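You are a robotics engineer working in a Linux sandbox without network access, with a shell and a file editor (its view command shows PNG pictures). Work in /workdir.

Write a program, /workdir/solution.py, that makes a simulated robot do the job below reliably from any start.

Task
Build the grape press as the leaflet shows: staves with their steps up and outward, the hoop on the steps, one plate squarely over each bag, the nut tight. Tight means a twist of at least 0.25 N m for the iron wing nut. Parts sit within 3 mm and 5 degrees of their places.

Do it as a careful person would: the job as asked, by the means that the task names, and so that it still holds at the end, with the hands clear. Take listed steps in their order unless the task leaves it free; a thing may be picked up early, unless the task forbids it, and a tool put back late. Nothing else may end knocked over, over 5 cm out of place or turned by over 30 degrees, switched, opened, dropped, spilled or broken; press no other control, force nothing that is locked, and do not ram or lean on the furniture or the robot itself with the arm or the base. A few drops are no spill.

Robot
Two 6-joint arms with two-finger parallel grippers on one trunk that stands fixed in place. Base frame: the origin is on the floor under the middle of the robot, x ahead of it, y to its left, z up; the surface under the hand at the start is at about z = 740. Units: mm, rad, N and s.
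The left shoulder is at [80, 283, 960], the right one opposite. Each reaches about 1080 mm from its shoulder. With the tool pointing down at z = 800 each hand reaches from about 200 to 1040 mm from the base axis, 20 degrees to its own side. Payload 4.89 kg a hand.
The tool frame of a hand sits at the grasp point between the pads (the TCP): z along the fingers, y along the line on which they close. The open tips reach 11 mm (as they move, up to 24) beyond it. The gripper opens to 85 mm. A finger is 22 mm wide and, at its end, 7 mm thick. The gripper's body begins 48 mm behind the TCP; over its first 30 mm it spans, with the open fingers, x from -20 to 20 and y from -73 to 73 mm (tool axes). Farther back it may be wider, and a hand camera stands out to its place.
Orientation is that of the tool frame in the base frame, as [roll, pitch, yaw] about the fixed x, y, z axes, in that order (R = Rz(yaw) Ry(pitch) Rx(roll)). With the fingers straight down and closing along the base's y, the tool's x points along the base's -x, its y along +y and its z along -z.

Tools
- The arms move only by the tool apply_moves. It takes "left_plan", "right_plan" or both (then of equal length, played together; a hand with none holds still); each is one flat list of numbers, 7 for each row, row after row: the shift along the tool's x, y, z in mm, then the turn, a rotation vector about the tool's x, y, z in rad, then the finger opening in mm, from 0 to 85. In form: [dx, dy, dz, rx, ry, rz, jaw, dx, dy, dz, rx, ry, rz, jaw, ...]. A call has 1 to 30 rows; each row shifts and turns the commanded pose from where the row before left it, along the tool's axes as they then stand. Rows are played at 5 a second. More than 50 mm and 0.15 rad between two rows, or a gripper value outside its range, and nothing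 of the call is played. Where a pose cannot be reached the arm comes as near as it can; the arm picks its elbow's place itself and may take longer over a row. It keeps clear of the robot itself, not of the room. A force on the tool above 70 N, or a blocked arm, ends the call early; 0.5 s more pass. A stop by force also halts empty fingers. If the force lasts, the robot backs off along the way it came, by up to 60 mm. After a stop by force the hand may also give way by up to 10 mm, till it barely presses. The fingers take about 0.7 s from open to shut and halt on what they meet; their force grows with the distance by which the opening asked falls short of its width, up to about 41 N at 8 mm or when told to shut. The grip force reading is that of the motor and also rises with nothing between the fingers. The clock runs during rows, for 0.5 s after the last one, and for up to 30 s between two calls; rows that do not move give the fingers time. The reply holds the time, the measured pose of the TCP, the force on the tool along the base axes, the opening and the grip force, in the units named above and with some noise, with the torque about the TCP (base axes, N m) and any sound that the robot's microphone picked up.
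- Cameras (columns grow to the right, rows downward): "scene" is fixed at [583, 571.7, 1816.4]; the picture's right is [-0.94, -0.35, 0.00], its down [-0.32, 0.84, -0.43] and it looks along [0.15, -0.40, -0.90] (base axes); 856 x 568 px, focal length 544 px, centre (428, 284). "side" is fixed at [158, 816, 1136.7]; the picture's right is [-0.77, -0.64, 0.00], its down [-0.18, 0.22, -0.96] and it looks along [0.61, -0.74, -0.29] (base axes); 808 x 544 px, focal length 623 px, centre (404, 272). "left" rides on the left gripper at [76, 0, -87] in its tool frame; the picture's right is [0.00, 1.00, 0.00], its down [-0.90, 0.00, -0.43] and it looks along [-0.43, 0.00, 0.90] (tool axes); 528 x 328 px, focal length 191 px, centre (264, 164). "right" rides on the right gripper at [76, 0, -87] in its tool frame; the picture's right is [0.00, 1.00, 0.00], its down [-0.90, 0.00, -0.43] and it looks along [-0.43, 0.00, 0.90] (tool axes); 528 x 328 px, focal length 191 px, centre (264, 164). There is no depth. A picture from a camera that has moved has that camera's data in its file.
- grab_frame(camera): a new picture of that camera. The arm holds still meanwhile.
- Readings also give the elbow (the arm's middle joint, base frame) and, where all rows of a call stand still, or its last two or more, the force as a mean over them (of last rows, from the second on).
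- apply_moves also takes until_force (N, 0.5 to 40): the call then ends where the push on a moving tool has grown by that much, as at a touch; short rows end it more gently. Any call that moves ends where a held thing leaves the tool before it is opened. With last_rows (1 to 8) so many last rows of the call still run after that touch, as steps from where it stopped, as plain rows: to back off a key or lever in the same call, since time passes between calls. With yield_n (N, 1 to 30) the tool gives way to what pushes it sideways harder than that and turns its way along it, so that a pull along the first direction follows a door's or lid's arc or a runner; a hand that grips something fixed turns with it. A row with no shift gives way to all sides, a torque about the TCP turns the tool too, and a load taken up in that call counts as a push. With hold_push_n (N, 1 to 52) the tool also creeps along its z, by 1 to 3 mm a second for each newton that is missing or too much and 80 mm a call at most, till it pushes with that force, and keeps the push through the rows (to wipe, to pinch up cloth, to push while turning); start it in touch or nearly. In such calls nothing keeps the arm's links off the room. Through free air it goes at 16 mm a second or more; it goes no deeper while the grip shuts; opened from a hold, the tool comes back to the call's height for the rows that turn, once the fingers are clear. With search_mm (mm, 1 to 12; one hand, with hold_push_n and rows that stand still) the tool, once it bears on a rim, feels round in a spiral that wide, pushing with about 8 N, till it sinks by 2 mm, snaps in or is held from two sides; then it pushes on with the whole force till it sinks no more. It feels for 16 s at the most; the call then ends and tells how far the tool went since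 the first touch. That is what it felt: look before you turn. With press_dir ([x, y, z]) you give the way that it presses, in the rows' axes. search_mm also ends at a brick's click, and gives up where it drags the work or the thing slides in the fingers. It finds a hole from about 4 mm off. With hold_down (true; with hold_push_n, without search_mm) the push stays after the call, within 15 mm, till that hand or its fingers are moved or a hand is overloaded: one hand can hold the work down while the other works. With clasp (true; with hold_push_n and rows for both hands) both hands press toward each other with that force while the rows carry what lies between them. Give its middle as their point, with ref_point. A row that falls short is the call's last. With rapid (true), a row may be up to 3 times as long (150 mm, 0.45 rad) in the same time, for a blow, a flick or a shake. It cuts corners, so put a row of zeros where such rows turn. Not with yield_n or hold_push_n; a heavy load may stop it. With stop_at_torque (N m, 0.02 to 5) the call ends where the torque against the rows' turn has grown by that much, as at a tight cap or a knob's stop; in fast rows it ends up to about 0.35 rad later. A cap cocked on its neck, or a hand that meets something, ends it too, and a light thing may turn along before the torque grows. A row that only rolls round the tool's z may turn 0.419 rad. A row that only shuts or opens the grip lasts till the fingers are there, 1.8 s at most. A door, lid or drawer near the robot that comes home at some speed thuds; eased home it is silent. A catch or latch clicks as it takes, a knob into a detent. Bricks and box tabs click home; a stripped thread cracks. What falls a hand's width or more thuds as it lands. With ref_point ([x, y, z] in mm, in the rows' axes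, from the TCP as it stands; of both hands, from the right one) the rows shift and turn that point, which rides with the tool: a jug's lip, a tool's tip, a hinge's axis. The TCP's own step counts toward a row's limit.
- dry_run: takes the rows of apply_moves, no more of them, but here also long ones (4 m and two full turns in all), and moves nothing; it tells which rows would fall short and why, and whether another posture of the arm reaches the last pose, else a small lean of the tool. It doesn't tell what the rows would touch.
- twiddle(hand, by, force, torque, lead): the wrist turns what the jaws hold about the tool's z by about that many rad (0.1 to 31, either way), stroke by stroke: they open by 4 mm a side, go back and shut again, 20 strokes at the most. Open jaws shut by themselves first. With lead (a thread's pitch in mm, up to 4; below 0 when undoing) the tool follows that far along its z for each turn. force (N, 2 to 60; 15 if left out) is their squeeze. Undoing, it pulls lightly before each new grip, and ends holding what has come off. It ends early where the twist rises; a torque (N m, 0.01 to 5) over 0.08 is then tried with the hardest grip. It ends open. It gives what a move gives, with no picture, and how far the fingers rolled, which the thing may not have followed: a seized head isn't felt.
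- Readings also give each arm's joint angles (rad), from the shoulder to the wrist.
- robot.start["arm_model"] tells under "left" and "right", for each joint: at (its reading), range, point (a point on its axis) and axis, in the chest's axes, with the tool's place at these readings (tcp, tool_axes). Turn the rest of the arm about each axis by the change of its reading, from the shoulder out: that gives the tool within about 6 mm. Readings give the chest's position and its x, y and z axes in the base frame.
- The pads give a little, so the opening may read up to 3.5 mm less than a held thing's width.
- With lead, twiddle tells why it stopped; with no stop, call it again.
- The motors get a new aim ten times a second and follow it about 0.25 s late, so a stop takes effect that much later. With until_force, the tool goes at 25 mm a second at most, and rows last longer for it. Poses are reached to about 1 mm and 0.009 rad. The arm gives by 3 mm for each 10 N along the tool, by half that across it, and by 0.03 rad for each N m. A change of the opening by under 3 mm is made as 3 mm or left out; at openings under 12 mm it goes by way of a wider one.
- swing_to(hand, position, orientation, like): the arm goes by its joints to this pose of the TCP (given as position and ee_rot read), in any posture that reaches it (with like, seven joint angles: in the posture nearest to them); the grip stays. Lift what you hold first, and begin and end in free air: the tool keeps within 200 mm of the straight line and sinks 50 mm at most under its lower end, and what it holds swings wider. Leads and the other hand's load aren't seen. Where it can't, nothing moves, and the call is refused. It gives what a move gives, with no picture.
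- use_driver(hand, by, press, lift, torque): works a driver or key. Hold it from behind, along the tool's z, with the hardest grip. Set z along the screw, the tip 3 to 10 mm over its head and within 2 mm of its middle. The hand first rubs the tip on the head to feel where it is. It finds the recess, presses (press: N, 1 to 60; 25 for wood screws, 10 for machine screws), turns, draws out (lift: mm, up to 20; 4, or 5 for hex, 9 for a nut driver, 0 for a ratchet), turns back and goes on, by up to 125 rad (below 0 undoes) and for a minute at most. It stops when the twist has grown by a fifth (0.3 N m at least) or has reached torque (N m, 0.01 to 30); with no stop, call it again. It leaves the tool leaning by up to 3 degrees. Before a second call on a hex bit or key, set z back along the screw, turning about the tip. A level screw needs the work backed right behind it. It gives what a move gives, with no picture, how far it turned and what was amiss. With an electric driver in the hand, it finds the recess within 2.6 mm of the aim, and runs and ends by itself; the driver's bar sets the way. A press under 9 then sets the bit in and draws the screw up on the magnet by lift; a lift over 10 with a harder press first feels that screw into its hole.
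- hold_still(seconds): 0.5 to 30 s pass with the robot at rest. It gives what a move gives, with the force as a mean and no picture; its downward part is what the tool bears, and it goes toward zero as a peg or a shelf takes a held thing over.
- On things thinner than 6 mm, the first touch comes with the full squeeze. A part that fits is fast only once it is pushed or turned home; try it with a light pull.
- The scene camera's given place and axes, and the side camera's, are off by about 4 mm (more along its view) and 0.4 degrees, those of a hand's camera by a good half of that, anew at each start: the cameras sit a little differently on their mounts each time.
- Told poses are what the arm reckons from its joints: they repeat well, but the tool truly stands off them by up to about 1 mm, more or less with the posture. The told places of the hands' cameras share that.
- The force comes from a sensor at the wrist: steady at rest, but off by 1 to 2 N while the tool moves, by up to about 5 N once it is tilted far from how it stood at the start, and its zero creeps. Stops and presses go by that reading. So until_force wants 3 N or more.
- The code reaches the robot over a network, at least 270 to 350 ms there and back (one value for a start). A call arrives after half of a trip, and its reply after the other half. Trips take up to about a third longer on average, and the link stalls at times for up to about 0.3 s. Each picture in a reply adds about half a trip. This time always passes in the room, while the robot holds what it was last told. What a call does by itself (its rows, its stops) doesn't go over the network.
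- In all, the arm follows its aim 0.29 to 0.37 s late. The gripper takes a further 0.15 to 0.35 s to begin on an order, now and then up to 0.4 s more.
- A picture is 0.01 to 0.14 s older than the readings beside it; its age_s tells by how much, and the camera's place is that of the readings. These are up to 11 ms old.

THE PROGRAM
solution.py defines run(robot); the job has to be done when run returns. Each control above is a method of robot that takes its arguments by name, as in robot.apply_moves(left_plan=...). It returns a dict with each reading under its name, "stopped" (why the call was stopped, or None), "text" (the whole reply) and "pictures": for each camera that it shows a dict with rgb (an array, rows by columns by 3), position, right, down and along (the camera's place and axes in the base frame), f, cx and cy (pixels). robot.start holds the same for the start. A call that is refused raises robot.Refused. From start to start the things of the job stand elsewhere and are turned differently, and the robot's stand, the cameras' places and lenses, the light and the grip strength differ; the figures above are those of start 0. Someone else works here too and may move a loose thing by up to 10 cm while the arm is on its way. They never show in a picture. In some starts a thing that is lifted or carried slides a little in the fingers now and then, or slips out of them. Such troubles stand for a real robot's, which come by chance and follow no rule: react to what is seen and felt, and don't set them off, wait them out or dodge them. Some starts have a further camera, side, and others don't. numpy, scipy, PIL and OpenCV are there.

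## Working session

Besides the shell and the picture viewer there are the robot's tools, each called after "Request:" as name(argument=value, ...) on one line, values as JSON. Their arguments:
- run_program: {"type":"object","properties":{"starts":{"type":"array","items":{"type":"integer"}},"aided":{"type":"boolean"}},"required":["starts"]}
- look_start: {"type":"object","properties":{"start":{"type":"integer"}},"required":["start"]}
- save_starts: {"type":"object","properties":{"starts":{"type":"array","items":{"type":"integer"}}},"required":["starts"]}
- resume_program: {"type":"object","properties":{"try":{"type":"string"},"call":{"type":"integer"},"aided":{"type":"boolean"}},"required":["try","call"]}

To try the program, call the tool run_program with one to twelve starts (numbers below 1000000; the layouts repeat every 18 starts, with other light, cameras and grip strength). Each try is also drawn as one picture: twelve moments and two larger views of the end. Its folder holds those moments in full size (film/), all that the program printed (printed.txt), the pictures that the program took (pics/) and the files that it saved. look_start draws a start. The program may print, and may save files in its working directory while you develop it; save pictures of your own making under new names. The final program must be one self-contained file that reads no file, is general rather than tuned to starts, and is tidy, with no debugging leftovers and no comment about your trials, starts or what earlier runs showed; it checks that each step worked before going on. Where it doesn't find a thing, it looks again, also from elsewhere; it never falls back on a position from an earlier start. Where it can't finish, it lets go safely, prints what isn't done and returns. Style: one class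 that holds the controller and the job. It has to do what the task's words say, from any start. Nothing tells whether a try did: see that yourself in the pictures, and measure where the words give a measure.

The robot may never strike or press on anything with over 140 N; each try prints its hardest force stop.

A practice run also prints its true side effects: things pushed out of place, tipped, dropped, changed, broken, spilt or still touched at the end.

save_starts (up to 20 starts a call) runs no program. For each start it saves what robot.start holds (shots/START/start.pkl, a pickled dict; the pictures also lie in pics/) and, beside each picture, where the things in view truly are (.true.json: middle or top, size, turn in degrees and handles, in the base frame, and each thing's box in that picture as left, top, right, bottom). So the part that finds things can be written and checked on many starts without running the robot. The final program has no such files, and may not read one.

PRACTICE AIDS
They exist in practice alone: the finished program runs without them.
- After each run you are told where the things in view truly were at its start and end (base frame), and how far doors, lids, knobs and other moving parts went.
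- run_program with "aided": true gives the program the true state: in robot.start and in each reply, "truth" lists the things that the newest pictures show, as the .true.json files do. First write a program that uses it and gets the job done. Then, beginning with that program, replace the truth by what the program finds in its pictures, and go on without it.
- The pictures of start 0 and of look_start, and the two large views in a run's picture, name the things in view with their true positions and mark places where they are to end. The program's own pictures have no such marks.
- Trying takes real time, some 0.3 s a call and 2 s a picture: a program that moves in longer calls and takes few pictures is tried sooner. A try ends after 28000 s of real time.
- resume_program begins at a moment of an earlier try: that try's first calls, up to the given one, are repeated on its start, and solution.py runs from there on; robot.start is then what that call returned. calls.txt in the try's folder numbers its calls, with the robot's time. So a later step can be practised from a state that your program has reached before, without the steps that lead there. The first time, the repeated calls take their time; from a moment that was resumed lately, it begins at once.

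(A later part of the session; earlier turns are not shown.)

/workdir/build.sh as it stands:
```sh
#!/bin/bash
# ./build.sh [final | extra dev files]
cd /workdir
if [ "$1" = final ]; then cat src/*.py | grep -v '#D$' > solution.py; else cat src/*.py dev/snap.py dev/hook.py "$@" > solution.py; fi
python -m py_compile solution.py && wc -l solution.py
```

```bash
cd /workdir && cat src/b_vision.py
```

```text
# ---------------------------------------------------------------- pictures

# How many pixels away an edge is looked for, round by round of a fit.
WIDE, NEAR, FINE = (9, 6, 4, 2.5, 1.5, 1.5), (6, 4, 2.5, 1.5, 1.5), (2.5, 1.5, 1.5)


def ramp(value, low, high):
    return np.clip((value - low) / (high - low), 0, 1)


def colour_maps(rgb):
    """For each colour of the scene, how much each pixel has it, from 0 to 1."""
    logs = np.log(cv2.GaussianBlur(rgb.astype(np.float32), (0, 0), 0.7) + 8)
    red, blue = logs[..., 0] - logs[..., 1], logs[..., 2] - logs[..., 1]
    light, hue, chroma = logs.mean(axis=2), np.degrees(np.arctan2(blue, red)), np.hypot(red, blue)

    def hues(low, high):
        return ramp(hue, low - 6, low + 6) * ramp(hue, high + 6, high - 6)

    dip = cv2.morphologyEx(light, cv2.MORPH_BLACKHAT, np.ones((9, 9)))
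    iron = np.maximum(ramp(light, 4.45, 4.1), ramp(dip, 0.15, 0.45)) * ramp(red, 0.32, 0.14)
    return {
        "table": ramp(red, -0.1, -0.22) * ramp(np.abs(blue), 0.3, 0.2) * (1 - iron),
        "red": hues(-16, 14) * ramp(chroma, 0.3, 0.5),
        "wood": hues(-88, -42) * ramp(chroma, 0.14, 0.28),
        "bar": hues(-46, -16) * ramp(chroma, 0.2, 0.35) * ramp(light, 4.9, 4.6),
        "purple": hues(12, 100) * ramp(chroma, 0.04, 0.14),
        "iron": iron * ramp(blue, 0.5, 0.3),
        "white": ramp(light, 4.7, 5.0) * ramp(chroma, 0.2, 0.12),
        "blue": hues(110, 150) * ramp(chroma, 0.4, 0.6),
    }


def make_view(picture):
    """A picture made ready for fitting; free marks the pixels that may be used."""
    pose = frame(picture["position"])
    axes = np.column_stack([picture["right"], picture["down"], picture["along"]])
    pose[:3, :3] = Rotation.from_matrix(axes).as_matrix()
    rgb = np.asarray(picture["rgb"])
    return Record(pose=pose, told=pose, focal=picture["f"], maps=colour_maps(rgb),
                  centre=np.array([picture["cx"], picture["cy"]]) - 0.5,
                  image=cv2.GaussianBlur(rgb.astype(np.float32), (0, 0), 0.5),
                  free=np.pad(np.ones(np.array(rgb.shape[:2]) - 4, np.float32), 2))


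def project(view, points, camera=None):
    camera = view.pose if camera is None else camera
    seen = (points - camera[:3, 3]) @ camera[:3, :3]
    return view.centre + view.focal * seen[..., :2] / np.maximum(seen[..., 2:], 1)


def sample(image, pixels):
    """The image's values at a list or a grid of pixel positions; 0 outside of it."""
    grid = np.clip(pixels, -9, 9999).astype(np.float32).reshape(len(pixels), -1, 2)
    return cv2.remap(image, grid, None, cv2.INTER_LINEAR).reshape(pixels.shape[:-1]
                                                                  + image.shape[2:])


def mask_out(view, mask, solids, margin):
    """Clears the pixels of the mask that these solids cover."""
    for solid in solids:
        if ((solid - view.pose[:3, 3]) @ view.pose[:3, 2]).min() > 5:
            pixels = np.clip(project(view, solid), -9999, 9999).round().astype(np.int32)
            cv2.fillConvexPoly(mask, cv2.convexHull(pixels), 0)
            cv2.polylines(mask, [cv2.convexHull(pixels)], True, 0, 2 * margin + 1)


def unexplained(view, things):
    """The view without the pixels that known things account for."""
    rest = Record(**vars(view))
    rest.free = view.free.copy()
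    for thing in things:
        mask_out(view, rest.free, [apply(thing.pose, solid) for solid in thing.shape.solids], 1)
    return rest


def in_sight(eye, points, things):
    """Which points are hidden from the eye by none of the things."""
    seen = np.ones(len(points), bool)
    for thing in things:
        rays = points - eye
        middle = apply(thing.pose, thing.shape.middle) - eye
        share = np.clip(rays @ middle / (rays * rays).sum(axis=1), 0, 1)
        near = seen & (norm(rays * share[:, None] - middle, axis=1) < thing.shape.radius)
        if near.any():
            back = inv(thing.pose)
            seen[near] = ~hides(thing.shape, apply(back, points[near]), apply(back, eye))
    return seen


def match_edges(view, thing, others, reach):
    """Pairs the thing's visible edge points with the picture's edges within reach pixels."""
    edges, pose = thing.shape.edges, thing.pose
    eye = apply(inv(pose), view.pose[:3, 3])
    rays = (eye - edges.points) / norm(eye - edges.points, axis=1, keepdims=True)
    first, second = (edges.first * rays).sum(axis=1), (edges.second * rays).sum(axis=1)
    outline = (first * second < 0) & ~edges.nook
    inner = np.where(edges.nook, np.maximum(first, second) > 0.1,
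                     edges.sharp & (np.minimum(first, second) > 0.05))
    chosen = np.flatnonzero(outline | inner)
    nudged = edges.points + 0.15 * edges.out
    if len(chosen):
        chosen = chosen[sample(view.free, project(view, apply(pose, nudged[chosen]))) > 0.99]
    chosen = chosen[in_sight(view.pose[:3, 3], apply(pose, nudged[chosen]), [thing] + others)]
    outline = outline[chosen]
    outline[outline] = ~hides(thing.shape, (nudged - 300 * rays)[chosen[outline]], eye)
    if reach > 3:
        chosen, outline = chosen[outline], outline[outline]
    if len(chosen) < 4:
        return None
    points = edges.points[chosen]
    pixels = project(view, apply(pose, points))
    along = project(view, apply(pose, points + edges.tangents[chosen])) - pixels
    length = norm(along, axis=1)
    along /= length[:, None] + 1e-9
    normals = along[:, ::-1] * (-1, 1)
    outward = project(view, apply(pose, points + edges.out[chosen])) - pixels
    normals *= np.where((outward * normals).sum(axis=1) < 0, -1, 1)[:, None]

    steps = np.arange(-reach - 1, reach + 1.01, 0.5)
    grid = pixels[:, None] + steps[:, None] * normals[:, None]
    profile = sum(sample(view.image, grid + side * along[:, None]) for side in (-0.8, 0, 0.8)) / 3
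    slope = norm(profile[:, 2:] - profile[:, :-2], axis=2)
    before, here, after = slope[:, :-2], slope[:, 1:-1], slope[:, 2:]
    grid, steps = grid[:, 2:-2], steps[2:-2]
    own = np.minimum(sum(view.maps[colour] for colour in set(thing.shape.colours)), 1)
    maps = np.dstack([own, view.maps["table"]])
    inside, outside = (sample(maps, grid + side * normals[:, None]).T for side in (-1.5, 2))
    border = np.maximum(inside[0] * (1 - 0.7 * outside[0]), 0.4 * (1 - inside[1]) * outside[1])
    fitting = np.where(outline[:, None], 0.03 + border.T, 1)
    score = (here * fitting * (here >= before) * (here > after) * np.exp(-(steps / reach) ** 2)
             * (sample(view.free, grid) > 0.99))
    best = np.arange(len(points)), score.argmax(axis=1)
    bend = np.minimum(before[best] - 2 * here[best] + after[best], -1e-6)
    offsets = steps[best[1]] + 0.5 * np.clip(0.5 * (before[best] - after[best]) / bend, -1, 1)
    strength = ramp(here[best], 3, 18) * (score[best] > 0) * ramp(fitting[best], 0.03, 0.25)
    cover = np.minimum(1, length * 2)
    return Record(view=view, thing=thing, points=points, normals=normals, cover=cover,
                  targets=pixels + offsets[:, None] * normals, weights=strength * np.sqrt(cover),
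                  outline=outline, hit=(np.abs(offsets) < 1) & (strength > 0.2))


def misfit(match, pose, camera=None):
    pixels = project(match.view, apply(pose, match.points), camera)
    return ((pixels - match.targets) * match.normals).sum(axis=1) * match.weights


def robust_solve(residuals, values, scale):
    """Values, expected to be about 1 at most, that bring most residuals within the scale."""
    here, unit = residuals(values), np.eye(len(values))
    slopes = np.column_stack([residuals(values + 0.01 * way) - here for way in unit]) / 0.01
    change = np.zeros(len(values))
    for _ in range(8):
        weighted = slopes.T / (1 + ((here + slopes @ change) / scale) ** 2)
        change = -np.linalg.solve(weighted @ slopes + unit, weighted @ here + values)
    return values + change


def fit_pose(views, group, others, play, axes=None, reaches=WIDE):
    """Moves a rigid group of things onto their edges in the views, and rates the fit.

    play says how far they may be off, as shifts and turns of the frame axes. The rating
    holds the share of the outline and of all edges that the pictures confirm.
    """
    if axes is None:
        axes = frame(apply(group[0].pose, group[0].shape.middle))
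    play = np.array(play, float)
    loose = np.flatnonzero(play)
    starts = {id(thing): inv(axes) @ thing.pose for thing in group}

    def moved(values):
        change = np.zeros(6)
        change[loose] = values * play[loose]
        return axes @ frame(change[:3], change[3:])

    def residuals(values):
        pose = moved(values)
        return np.concatenate([misfit(m, pose @ starts[id(m.thing)]) for m in matches])

    values = np.zeros(len(loose))
    for reach in reaches:
        matches = [match_edges(view, thing, others + [t for t in group if t is not thing], reach)
                   for view in views for thing in group]
        matches = [match for match in matches if match]
        if not matches:
            return Record(share=0.0, merit=0.0)
        if len(loose):
            values = robust_solve(residuals, values, reach / 3.5)
        for thing in group:
            thing.pose = moved(values) @ starts[id(thing)]
    cover, outline, hit = (np.concatenate([getattr(match, name) for match in matches])
                           for name in ("cover", "outline", "hit"))
    return Record(share=cover @ (hit & outline) / (cover @ outline + 15),
                  merit=cover @ hit / (cover.sum() + 15))


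def rate(views, group, others):
    """The share of the things' outline that the views confirm."""
    return fit_pose(views, group, others, np.zeros(6), reaches=[1.5]).share


def best_fit(views, group, others, tries, axes=None, doubt=lambda: 0):
    """Fits the group in several tries of (first move, play, reaches, bonus); keeps the best.

    doubt tells how much to take off the rating of the poses that a try comes to.
    """
    before, fits = [thing.pose for thing in group], []
    for move, play, reaches, bonus in tries:
        for thing, pose in zip(group, before):
            thing.pose = move @ pose
        fit, penalty = fit_pose(views, group, others, play, axes, reaches), doubt()
        fits.append(Record(share=fit.share - penalty, merit=fit.merit + bonus - penalty,
                           poses=[thing.pose for thing in group]))
    best = max(fits, key=lambda fit: fit.merit)
    for thing, pose in zip(group, best.poses):
        thing.pose = pose
    best.fits = best_fit.last = fits  #D
    return best


def search(views, shape, heights, low, high, yaws, count=1, cell=3.0):
    """The likeliest poses of a shape that stands on the table, as (score, pose), best first.

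    Level cuts through the shape must show its colour from all sides, and their
    surroundings must not.
    """
    xs, ys = (np.arange(a, b, cell) for a, b in zip(low, high))
    half = int(norm(shape.cloud[:, :2], axis=1).max() / cell) + 6
    span = np.arange(-half, half + 1) * cell
    layers = []
    for height in heights:
        cut = depths(shape, box(span, span, [height]))
        colour = shape.colours[np.bincount(cut.argmin(axis=1)[cut.min(axis=1) < 0]).argmax()]
        inside = (cut.min(axis=1) < 1).reshape(len(span), -1).astype(np.uint8)
        away = cv2.distanceTransform(1 - inside, cv2.DIST_L2, 3) * cell
        around = (away > 4) & (away < 14)
        kernel = (inside / inside.sum() - around / around.sum()).astype(np.float32)
        points = box(xs, ys, [TABLE + height]).reshape(len(xs), len(ys), 3)
        votes, weights = 0, 0.3
        for view in views:
            pixels = project(view, points)
            weight = (sample(view.free, pixels) * view.focal
                      / norm(points - view.pose[:3, 3], axis=2))
            votes = votes + weight * sample(view.maps[colour] - view.maps["table"], pixels)
            weights = weights + weight
        layers.append((np.maximum(votes / weights, -0.2).astype(np.float32), kernel))
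    scores = np.zeros((len(yaws), len(xs), len(ys)), np.float32)
    for (index, yaw), (evidence, kernel) in itertools.product(enumerate(yaws), layers):
        spin = cv2.getRotationMatrix2D((half, half), np.degrees(yaw), 1)
        scores[index] += cv2.filter2D(evidence, -1, cv2.warpAffine(kernel, spin, kernel.shape),
                                      borderType=cv2.BORDER_CONSTANT) / len(layers)
    best, turns, found = scores.max(axis=0), scores.argmax(axis=0), []
    for _ in range(count):
        i, j = np.unravel_index(best.argmax(), best.shape)
        pose = frame((xs[i], ys[j], TABLE), (0, 0, yaws[turns[i, j]]))
        found.append((float(best[i, j]), pose))
        best[np.hypot(*np.meshgrid(xs - xs[i], ys - ys[j], indexing="ij"))
             < min(shape.radius, 150)] = -1
    return found


def surprise(view, colours, things):
    """How deep the known things lie in each pixel, and how much it speaks for another thing
    of these colours: it counts against it where they are missing, and not at all where a
    known thing has them.
    """
    depth = np.full((len(colours) + 1, view.free.size), 1e4, np.float32)
    for thing in things:
        points = apply(thing.pose, thing.shape.cloud)
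        away = ((points - view.pose[:3, 3]) @ view.pose[:3, 2]).astype(np.float32)
        x, y = project(view, points).round().astype(int).T
        shown = (away > 5) & (x >= 0) & (y >= 0) & (y < len(view.free)) & (x < len(view.free.T))
        pixels, away = (y * len(view.free.T) + x)[shown], away[shown]
        np.minimum.at(depth[-1], pixels, away)
        if thing.kind == "rack" and len(pixels):
            # A stave that lies on a rack is darker than it.
            green = view.image[..., 1].ravel()[pixels]
            away = np.where(green > 0.82 * np.percentile(green, 85), away, 1e4)
        for layer, colour in zip(depth, colours):
            if colour in thing.shape.colours or thing.kind == "leaflet":
                np.minimum.at(layer, pixels, away)
    *coloured, front = (cv2.erode(layer.reshape(view.free.shape), np.ones((size, size)))
                        for layer, size in zip(depth, [5] * len(colours) + [3]))
    present = np.minimum(sum(view.maps[colour] for colour in colours), 1)
    news = sum(view.maps[colour] * (layer > np.minimum(front + 15, 9e3))
               for colour, layer in zip(colours, coloured))
    return front, np.minimum(news, 1) + present - 1


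def hunt(views, shape, things, low, high, cell, ground, count=14):
    """The likeliest poses of a shape that lies anyhow in a box, as (score, pose), best first.

    ground gives the height of what there is to lie on under any points.
    """
    ticks = [np.arange(a, b, cell, np.float32) for a, b in zip(low, high)]
    grid = np.stack(np.meshgrid(*ticks, indexing="ij"), axis=-1)
    points = grid.reshape(len(grid), -1, 3)
    votes, weights = np.zeros(points.shape[:2], np.float32), 0.7
    for view in views:
        front, news = surprise(view, sorted(set(shape.colours)), things)
        away = (points - view.pose[:3, 3]) @ view.pose[:3, 2]
        front, news, free = sample(np.dstack([front, news, view.free]), project(view, points)).T
        weight = free.T * (away < front.T + 4) * np.minimum(1, 2 * view.focal / np.abs(away))
        votes, weights = votes + weight * news.T, weights + weight
    volume = np.pad((votes / weights).reshape(grid.shape[:3]), 1, constant_values=-1)

    def cells(places):
        index = ((places - np.float32(low)) / cell + 1.5).astype(np.int32)
        return tuple(np.clip(index[..., i], 0, volume.shape[i] - 1) for i in range(3))

    for thing in things:
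        volume[cells(apply(thing.pose, thing.shape.cloud))] = -0.5
    chance = np.random.default_rng(0)
    odds = np.maximum(volume[1:-1, 1:-1, 1:-1] - 0.15, 1e-3).astype(float) ** 3
    over = np.pad(grid[..., 2] - ground(grid[:, :, :1]), 1, "edge")
    odds = (odds * (over[1:-1, 1:-1, 1:-1] < 2 * shape.radius)).ravel()
    cloud = chance.permutation(shape.cloud - shape.middle).astype(np.float32)
    total = 60000
    lying = Rotation.create_group("O")[chance.integers(24, size=total)]
    turns = (Rotation.from_rotvec(chance.normal(size=(total, 3)) * chance.random((total, 1)) ** 2)
             * Rotation.from_euler("z", chance.uniform(-PI, PI, (total, 1))) * lying)
    middles = (grid.reshape(-1, 3)[chance.choice(len(odds), total, p=odds / odds.sum())]
               - turns.apply(cloud[chance.integers(len(cloud), size=total)]))

    def merit(turns, middles, size):
        spread = cloud[:size] @ turns.as_matrix().transpose(0, 2, 1).astype(np.float32)
        index = cells(spread + middles[:, None].astype(np.float32))
        return volume[index].mean(axis=1) - 0.3 * ramp(over[index].min(axis=1), 4, 24)

    for keep, size, step in ((3000, 40, 7), (1200, 100, 4), (500, 250, 2.5), (300, 400, 1.2)):
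        scores = merit(turns, middles, size)
        best = np.argsort(-scores)[:keep]
        quats, middles, scores = turns[best].as_quat(), middles[best], scores[best]
        for _ in range(25):
            nudge = chance.normal(size=(2, keep, 3)) * chance.random((2, keep, 1)) * step
            turns = Rotation.from_rotvec(nudge[0] * 2 / shape.radius) * Rotation.from_quat(quats)
            tried = merit(turns, middles + nudge[1], size)
            better = tried > scores
            quats[better], scores[better] = turns[better].as_quat(), tried[better]
            middles[better] += nudge[1][better]
        turns = Rotation.from_quat(quats)
    found = []
    for index in np.argsort(-scores):
        pose = frame(middles[index], turns[int(index)].as_rotvec()) @ frame(-shape.middle)
        if len(found) < count and all(
                (depths(shape, apply(inv(other) @ pose, shape.cloud[::29])).min(axis=1) > 3).mean()
                > 0.03 for _, other in found):
            found.append((float(scores[index]), pose))
    return found


def calibrate(views, things):
    """Finds how a camera sits off its told place, from views of a fixed group of things."""
    play = np.array([3, 3, 3, 0.006, 0.006, 0.006, 20, 20, 0.2])
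    starts = [thing.pose for thing in things]

    def unpacked(values):
        values = values * play
        shift = starts[0] @ frame((*values[6:8], 0), (0, 0, values[8])) @ inv(starts[0])
        return frame(values[:3], values[3:6]), shift

    def residuals(values):
        error, shift = unpacked(values)
        return np.concatenate([misfit(match, shift @ start, match.view.told @ error)
                               for match, start in matches])

    values = np.zeros(9)
    for reach in (10, 6, 3.5, 2, 1.5, 1.5):
        matches = [(match_edges(view, thing, [t for t in things if t is not thing], reach), start)
                   for view in views for thing, start in zip(things, starts)]
        matches = [(match, start) for match, start in matches if match]
        values = robust_solve(residuals, values, reach / 3.5)
        error, shift = unpacked(values)
        for view in views:
            view.pose = view.told @ error
        for thing, start in zip(things, starts):
            thing.pose = shift @ start
    return error
```

```bash
cd /workdir && cp solution.py dev/solution_027.py && cp -r src src_v5 && sed -i 's/^DROP=.*/DROP=dict(bag=0.25,stave=0.06,hoop=0.7,plate=0.6,block=0.7,nut=0.8)/' dev/x_drop.py && ./build.sh dev/x_drop.py
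```

```text
2024 solution.py
```

Request:
run_program(starts=[3,4,7,8,9,10,12,16], aided=true)

```text
start 3: the program ran to its end; ended at 1579 s after 599 calls; force stops 0; side effects: none; picture: runs/028_start3/film.png
truly, at the start (base frame, mm): stave middle [595.0, 258.0, 796.0], turned 158.0 degrees; stave middle [637.0, 241.0, 796.0], turned 158.0 degrees; stave middle [680.0, 223.0, 796.0], turned 158.0 degrees; stave middle [722.0, 206.0, 796.0], turned 158.0 degrees; stave middle [765.0, 188.0, 796.0], turned 158.0 degrees; stave middle [807.0, 171.0, 796.0], turned 158.0 degrees; stave middle [559.0, -72.0, 796.0], turned -174.0 degrees; stave middle [605.0, -67.0, 796.0], turned -174.0 degrees; stave middle [650.0, -62.0, 796.0], turned -174.0 degrees; stave middle [696.0, -57.0, 796.0], turned -174.0 degrees; stave middle [742.0, -52.0, 796.0], turned -174.0 degrees; stave middle [788.0, -47.0, 796.0], turned -174.0 degrees; iron hoop middle [693.0, 446.0, 748.0], turned -63.0 degrees; grape bag middle [508.0, 456.0, 765.0], turned -85.0 degrees; half plate middle [622.0, -262.0, 759.0], turned -96.0 degrees; grape bag middle [499.0, -249.0, 765.0], turned -93.0 degrees
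truly, at the end (base frame, mm): stave middle [670.0, 173.0, 835.0], turned 75.0 degrees; stave middle [630.0, 173.0, 835.0], turned 105.0 degrees; stave middle [576.0, 120.0, 835.0], turned 165.0 degrees; stave middle [724.0, 80.0, 835.0], turned -15.0 degrees; stave middle [724.0, 119.0, 835.0], turned 15.0 degrees; stave middle [703.0, 153.0, 835.0], turned 45.0 degrees; stave middle [631.0, 26.0, 835.0], turned -105.0 degrees; stave middle [596.0, 46.0, 835.0], turned -135.0 degrees; stave middle [596.0, 154.0, 835.0], turned 135.0 degrees; stave middle [669.0, 26.0, 835.0], turned -75.0 degrees; stave middle [704.0, 46.0, 835.0], turned -45.0 degrees; stave middle [577.0, 81.0, 835.0], turned -165.0 degrees; iron hoop middle [650.0, 99.0, 871.0], turned -90.0 degrees; grape bag middle [689.0, 100.0, 810.0], turned -90.0 degrees; half plate middle [616.0, 100.0, 854.0], turned 89.0 degrees; grape bag middle [609.0, 100.0, 810.0], turned 91.0 degrees

start 4: the program ran to its end; ended at 1281 s after 509 calls; force stops 0; side effects: none; picture: runs/028_start4/film.png
truly, at the start (base frame, mm): stave middle [623.0, 171.0, 796.0], turned -180.0 degrees; stave middle [669.0, 171.0, 796.0], turned -180.0 degrees; stave middle [715.0, 171.0, 796.0], turned -180.0 degrees; stave middle [761.0, 172.0, 796.0], turned -180.0 degrees; stave middle [807.0, 172.0, 796.0], turned -180.0 degrees; stave middle [853.0, 172.0, 796.0], turned -180.0 degrees; stave middle [601.0, -156.0, 796.0], turned -177.0 degrees; stave middle [647.0, -154.0, 796.0], turned -177.0 degrees; stave middle [693.0, -152.0, 796.0], turned -177.0 degrees; stave middle [739.0, -150.0, 796.0], turned -177.0 degrees; stave middle [785.0, -148.0, 796.0], turned -177.0 degrees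; stave middle [831.0, -146.0, 796.0], turned -177.0 degrees; iron hoop middle [758.0, 358.0, 748.0], turned -67.0 degrees; grape bag middle [562.0, 364.0, 765.0], turned 48.0 degrees; half plate middle [665.0, -325.0, 759.0], turned -87.0 degrees; grape bag middle [572.0, -304.0, 765.0], turned -85.0 degrees
truly, at the end (base frame, mm): stave middle [720.0, 73.0, 835.0], turned 75.0 degrees; stave middle [627.0, -19.0, 835.0], turned -165.0 degrees; stave middle [626.0, 20.0, 835.0], turned 165.0 degrees; stave middle [754.0, 54.0, 835.0], turned 45.0 degrees; stave middle [774.0, 19.0, 835.0], turned 15.0 degrees; stave middle [680.0, 73.0, 835.0], turned 105.0 degrees; stave middle [680.0, -74.0, 835.0], turned -105.0 degrees; stave middle [646.0, -54.0, 835.0], turned -135.0 degrees; stave middle [646.0, 53.0, 835.0], turned 135.0 degrees; stave middle [720.0, -74.0, 835.0], turned -75.0 degrees; stave middle [754.0, -54.0, 835.0], turned -45.0 degrees; stave middle [773.0, -19.0, 835.0], turned -15.0 degrees; iron hoop middle [700.0, 0.0, 871.0], turned -90.0 degrees; grape bag middle [660.0, 0.0, 810.0], turned 89.0 degrees; half plate middle [666.0, 0.0, 854.0], turned 90.0 degrees; grape bag middle [740.0, 0.0, 810.0], turned -90.0 degrees

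start 7: the program ran to its end; ended at 1404 s after 554 calls; force stops 0; side effects: none; picture: runs/028_start7/film.png
truly, at the start (base frame, mm): stave middle [613.0, 229.0, 796.0], turned -180.0 degrees; stave middle [659.0, 229.0, 796.0], turned -180.0 degrees; stave middle [705.0, 229.0, 796.0], turned -180.0 degrees; stave middle [751.0, 229.0, 796.0], turned -180.0 degrees; stave middle [797.0, 229.0, 796.0], turned -180.0 degrees; stave middle [843.0, 229.0, 796.0], turned -180.0 degrees; stave middle [545.0, -102.0, 796.0], turned 179.0 degrees; stave middle [591.0, -103.0, 796.0], turned 179.0 degrees; stave middle [637.0, -103.0, 796.0], turned 179.0 degrees; stave middle [683.0, -104.0, 796.0], turned 179.0 degrees; stave middle [729.0, -104.0, 796.0], turned 179.0 degrees; stave middle [775.0, -105.0, 796.0], turned 179.0 degrees; iron hoop middle [781.0, 427.0, 748.0], turned -67.0 degrees; grape bag middle [572.0, 354.0, 765.0], turned 122.0 degrees; half plate middle [728.0, -227.0, 759.0], turned 107.0 degrees; grape bag middle [599.0, -405.0, 765.0], turned 81.0 degrees
truly, at the end (base frame, mm): stave middle [680.0, 124.0, 835.0], turned 105.0 degrees; stave middle [627.0, 30.0, 835.0], turned -165.0 degrees; stave middle [626.0, 70.0, 835.0], turned 165.0 degrees; stave middle [720.0, 123.0, 835.0], turned 75.0 degrees; stave middle [773.0, 69.0, 835.0], turned 15.0 degrees; stave middle [754.0, 103.0, 835.0], turned 45.0 degrees; stave middle [680.0, -24.0, 835.0], turned -105.0 degrees; stave middle [646.0, -4.0, 835.0], turned -135.0 degrees; stave middle [646.0, 104.0, 835.0], turned 135.0 degrees; stave middle [720.0, -23.0, 835.0], turned -75.0 degrees; stave middle [754.0, -4.0, 835.0], turned -45.0 degrees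; stave middle [774.0, 31.0, 835.0], turned -15.0 degrees; iron hoop middle [700.0, 50.0, 872.0], turned -90.0 degrees; grape bag middle [660.0, 50.0, 810.0], turned 90.0 degrees; half plate middle [666.0, 50.0, 854.0], turned 90.0 degrees; grape bag middle [741.0, 51.0, 810.0], turned -90.0 degrees

start 8: the program ran to its end; ended at 2042 s after 726 calls; force stops 0; side effects: none; picture: runs/028_start8/film.png
truly, at the start (base frame, mm): stave middle [549.0, 194.0, 796.0], turned -178.0 degrees; stave middle [595.0, 196.0, 796.0], turned -178.0 degrees; stave middle [641.0, 198.0, 796.0], turned -178.0 degrees; stave middle [687.0, 199.0, 796.0], turned -178.0 degrees; stave middle [733.0, 201.0, 796.0], turned -178.0 degrees; stave middle [779.0, 203.0, 796.0], turned -178.0 degrees; stave middle [554.0, -161.0, 796.0], turned 174.0 degrees; stave middle [600.0, -166.0, 796.0], turned 174.0 degrees; stave middle [645.0, -171.0, 796.0], turned 174.0 degrees; stave middle [691.0, -176.0, 796.0], turned 174.0 degrees; stave middle [737.0, -181.0, 796.0], turned 174.0 degrees; stave middle [783.0, -187.0, 796.0], turned 174.0 degrees; iron hoop middle [796.0, 397.0, 748.0], turned -124.0 degrees; grape bag middle [579.0, 427.0, 765.0], turned 72.0 degrees; half plate middle [619.0, -303.0, 759.0], turned -83.0 degrees; grape bag middle [650.0, -436.0, 765.0], turned -2.0 degrees
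truly, at the end (base frame, mm): stave middle [681.0, 73.0, 835.0], turned 105.0 degrees; stave middle [626.0, -20.0, 835.0], turned -165.0 degrees; stave middle [626.0, 19.0, 835.0], turned 165.0 degrees; stave middle [720.0, 73.0, 835.0], turned 75.0 degrees; stave middle [754.0, 54.0, 835.0], turned 45.0 degrees; stave middle [774.0, 20.0, 835.0], turned 15.0 degrees; stave middle [681.0, -74.0, 835.0], turned -105.0 degrees; stave middle [646.0, -54.0, 835.0], turned -135.0 degrees; stave middle [646.0, 54.0, 835.0], turned 135.0 degrees; stave middle [719.0, -74.0, 835.0], turned -75.0 degrees; stave middle [753.0, -53.0, 835.0], turned -45.0 degrees; stave middle [774.0, -20.0, 835.0], turned -15.0 degrees; iron hoop middle [700.0, 0.0, 872.0], turned -90.0 degrees; grape bag middle [741.0, 1.0, 810.0], turned -90.0 degrees; half plate middle [734.0, -1.0, 854.0], turned -90.0 degrees; grape bag middle [660.0, 0.0, 810.0], turned -90.0 degrees

start 9: the program ran to its end; ended at 2625 s after 880 calls; force stops 0; side effects: none; picture: runs/028_start9/film.png
truly, at the start (base frame, mm): stave middle [610.0, 124.0, 796.0], turned -174.0 degrees; stave middle [655.0, 129.0, 796.0], turned -174.0 degrees; stave middle [701.0, 133.0, 796.0], turned -174.0 degrees; stave middle [747.0, 138.0, 796.0], turned -174.0 degrees; stave middle [793.0, 143.0, 796.0], turned -174.0 degrees; stave middle [838.0, 148.0, 796.0], turned -174.0 degrees; stave middle [546.0, -248.0, 796.0], turned -178.0 degrees; stave middle [592.0, -246.0, 796.0], turned -178.0 degrees; stave middle [638.0, -245.0, 796.0], turned -178.0 degrees; stave middle [684.0, -243.0, 796.0], turned -178.0 degrees; stave middle [730.0, -242.0, 796.0], turned -178.0 degrees; stave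 middle [776.0, -240.0, 796.0], turned -178.0 degrees; iron hoop middle [806.0, 309.0, 748.0], turned -162.0 degrees; grape bag middle [593.0, 259.0, 765.0], turned 32.0 degrees; half plate middle [663.0, -399.0, 759.0], turned -108.0 degrees; grape bag middle [562.0, -378.0, 765.0], turned -87.0 degrees
truly, at the end (base frame, mm): stave middle [680.0, -27.0, 835.0], turned 105.0 degrees; stave middle [626.0, -120.0, 835.0], turned -165.0 degrees; stave middle [626.0, -81.0, 835.0], turned 165.0 degrees; stave middle [720.0, -26.0, 835.0], turned 75.0 degrees; stave middle [754.0, -47.0, 835.0], turned 45.0 degrees; stave middle [646.0, -46.0, 835.0], turned 135.0 degrees; stave middle [681.0, -174.0, 835.0], turned -105.0 degrees; stave middle [646.0, -154.0, 835.0], turned -135.0 degrees; stave middle [773.0, -81.0, 835.0], turned 15.0 degrees; stave middle [753.0, -154.0, 835.0], turned -45.0 degrees; stave middle [720.0, -174.0, 835.0], turned -75.0 degrees; stave middle [774.0, -120.0, 835.0], turned -15.0 degrees; iron hoop middle [700.0, -100.0, 871.0], turned 90.0 degrees; grape bag middle [660.0, -100.0, 810.0], turned 90.0 degrees; half plate middle [734.0, -100.0, 854.0], turned -90.0 degrees; grape bag middle [739.0, -100.0, 810.0], turned -90.0 degrees

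start 10: the program ran to its end; ended at 2131 s after 759 calls; force stops 0; side effects: none; picture: runs/028_start10/film.png
truly, at the start (base frame, mm): stave middle [499.0, 175.0, 796.0], turned -167.0 degrees; stave middle [544.0, 186.0, 796.0], turned -167.0 degrees; stave middle [589.0, 196.0, 796.0], turned -167.0 degrees; stave middle [633.0, 207.0, 796.0], turned -167.0 degrees; stave middle [678.0, 218.0, 796.0], turned -167.0 degrees; stave middle [723.0, 228.0, 796.0], turned -167.0 degrees; stave middle [556.0, -112.0, 796.0], turned -168.0 degrees; stave middle [601.0, -102.0, 796.0], turned -168.0 degrees; stave middle [646.0, -93.0, 796.0], turned -168.0 degrees; stave middle [691.0, -84.0, 796.0], turned -168.0 degrees; stave middle [736.0, -75.0, 796.0], turned -168.0 degrees; stave middle [781.0, -65.0, 796.0], turned -168.0 degrees; iron hoop middle [718.0, 398.0, 748.0], turned -174.0 degrees; grape bag middle [524.0, 365.0, 765.0], turned 72.0 degrees; half plate middle [662.0, -311.0, 759.0], turned 84.0 degrees; grape bag middle [548.0, -237.0, 765.0], turned -113.0 degrees
truly, at the end (base frame, mm): stave middle [630.0, 124.0, 835.0], turned 105.0 degrees; stave middle [576.0, 30.0, 835.0], turned -165.0 degrees; stave middle [576.0, 69.0, 835.0], turned 165.0 degrees; stave middle [670.0, 124.0, 835.0], turned 75.0 degrees; stave middle [724.0, 70.0, 835.0], turned 15.0 degrees; stave middle [704.0, 104.0, 835.0], turned 45.0 degrees; stave middle [631.0, -24.0, 835.0], turned -105.0 degrees; stave middle [596.0, -4.0, 835.0], turned -135.0 degrees; stave middle [597.0, 104.0, 835.0], turned 135.0 degrees; stave middle [670.0, -24.0, 835.0], turned -75.0 degrees; stave middle [704.0, -4.0, 835.0], turned -45.0 degrees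; stave middle [724.0, 31.0, 835.0], turned -15.0 degrees; iron hoop middle [650.0, 50.0, 871.0], turned 90.0 degrees; grape bag middle [1025.0, -177.0, 762.0], turned -57.0 degrees; half plate middle [686.0, 52.0, 819.0], turned -90.0 degrees; grape bag middle [610.0, 50.0, 810.0], turned -90.0 degrees

start 12: the program ran to its end; ended at 1934 s after 661 calls; force stops 0; side effects: none; picture: runs/028_start12/film.png
truly, at the start (base frame, mm): stave middle [586.0, 172.0, 796.0], turned 167.0 degrees; stave middle [631.0, 161.0, 796.0], turned 167.0 degrees; stave middle [676.0, 151.0, 796.0], turned 167.0 degrees; stave middle [720.0, 140.0, 796.0], turned 167.0 degrees; stave middle [765.0, 129.0, 796.0], turned 167.0 degrees; stave middle [810.0, 119.0, 796.0], turned 167.0 degrees; stave middle [543.0, -157.0, 796.0], turned 176.0 degrees; stave middle [589.0, -160.0, 796.0], turned 176.0 degrees; stave middle [635.0, -163.0, 796.0], turned 176.0 degrees; stave middle [681.0, -166.0, 796.0], turned 176.0 degrees; stave middle [726.0, -169.0, 796.0], turned 176.0 degrees; stave middle [772.0, -172.0, 796.0], turned 176.0 degrees; iron hoop middle [747.0, 466.0, 748.0], turned -180.0 degrees; grape bag middle [655.0, 284.0, 765.0], turned -7.0 degrees; half plate middle [653.0, -316.0, 759.0], turned -86.0 degrees; grape bag middle [635.0, -496.0, 765.0], turned 7.0 degrees
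truly, at the end (base frame, mm): stave middle [681.0, 73.0, 835.0], turned 105.0 degrees; stave middle [627.0, -20.0, 835.0], turned -166.0 degrees; stave middle [626.0, 19.0, 835.0], turned 165.0 degrees; stave middle [774.0, 19.0, 835.0], turned 15.0 degrees; stave middle [754.0, 54.0, 835.0], turned 45.0 degrees; stave middle [720.0, 73.0, 835.0], turned 75.0 degrees; stave middle [681.0, -71.0, 835.0], turned -105.0 degrees; stave middle [646.0, -54.0, 835.0], turned -135.0 degrees; stave middle [647.0, 53.0, 835.0], turned 135.0 degrees; stave middle [720.0, -74.0, 835.0], turned -75.0 degrees; stave middle [754.0, -54.0, 835.0], turned -45.0 degrees; stave middle [774.0, -20.0, 835.0], turned -15.0 degrees; iron hoop middle [700.0, 0.0, 872.0], turned 90.0 degrees; grape bag middle [660.0, -1.0, 810.0], turned 90.0 degrees; half plate middle [666.0, 0.0, 854.0], turned 90.0 degrees; grape bag middle [741.0, 1.0, 810.0], turned -88.0 degrees

start 16: the program ran to its end; ended at 2001 s after 746 calls; force stops 0; side effects: none; picture: runs/028_start16/film.png
truly, at the start (base frame, mm): stave middle [575.0, 169.0, 796.0], turned -180.0 degrees; stave middle [621.0, 170.0, 796.0], turned -180.0 degrees; stave middle [667.0, 170.0, 796.0], turned -180.0 degrees; stave middle [713.0, 170.0, 796.0], turned -180.0 degrees; stave middle [759.0, 170.0, 796.0], turned -180.0 degrees; stave middle [805.0, 170.0, 796.0], turned -180.0 degrees; stave middle [540.0, -161.0, 796.0], turned -168.0 degrees; stave middle [585.0, -152.0, 796.0], turned -168.0 degrees; stave middle [630.0, -143.0, 796.0], turned -168.0 degrees; stave middle [675.0, -133.0, 796.0], turned -168.0 degrees; stave middle [720.0, -124.0, 796.0], turned -168.0 degrees; stave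 middle [765.0, -114.0, 796.0], turned -168.0 degrees; iron hoop middle [703.0, 444.0, 748.0], turned 152.0 degrees; grape bag middle [505.0, 251.0, 765.0], turned -82.0 degrees; half plate middle [537.0, -284.0, 759.0], turned -88.0 degrees; grape bag middle [505.0, -447.0, 765.0], turned -72.0 degrees
truly, at the end (base frame, mm): stave middle [586.0, 263.0, 790.0], turned 30.0 degrees; stave middle [831.0, -2.0, 790.0], turned 60.0 degrees; stave middle [577.0, 20.0, 835.0], turned 165.0 degrees; stave middle [810.0, 79.0, 790.0], turned 60.0 degrees; stave middle [723.0, 20.0, 835.0], turned 15.0 degrees; stave middle [630.0, 73.0, 835.0], turned 105.0 degrees; stave middle [632.0, -83.0, 839.0], turned -106.0 degrees; stave middle [537.0, -106.0, 749.0], turned 21.0 degrees; stave middle [596.0, 54.0, 835.0], turned 135.0 degrees; stave middle [670.0, -73.0, 835.0], turned -75.0 degrees; stave middle [704.0, -54.0, 835.0], turned -45.0 degrees; stave middle [724.0, -20.0, 835.0], turned -15.0 degrees; iron hoop middle [626.0, 12.0, 817.0], turned 54.0 degrees; grape bag middle [680.0, -3.0, 810.0], turned -88.0 degrees; half plate middle [537.0, -284.0, 759.0], turned -88.0 degrees; grape bag middle [611.0, 1.0, 810.0], turned 91.0 degrees
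```

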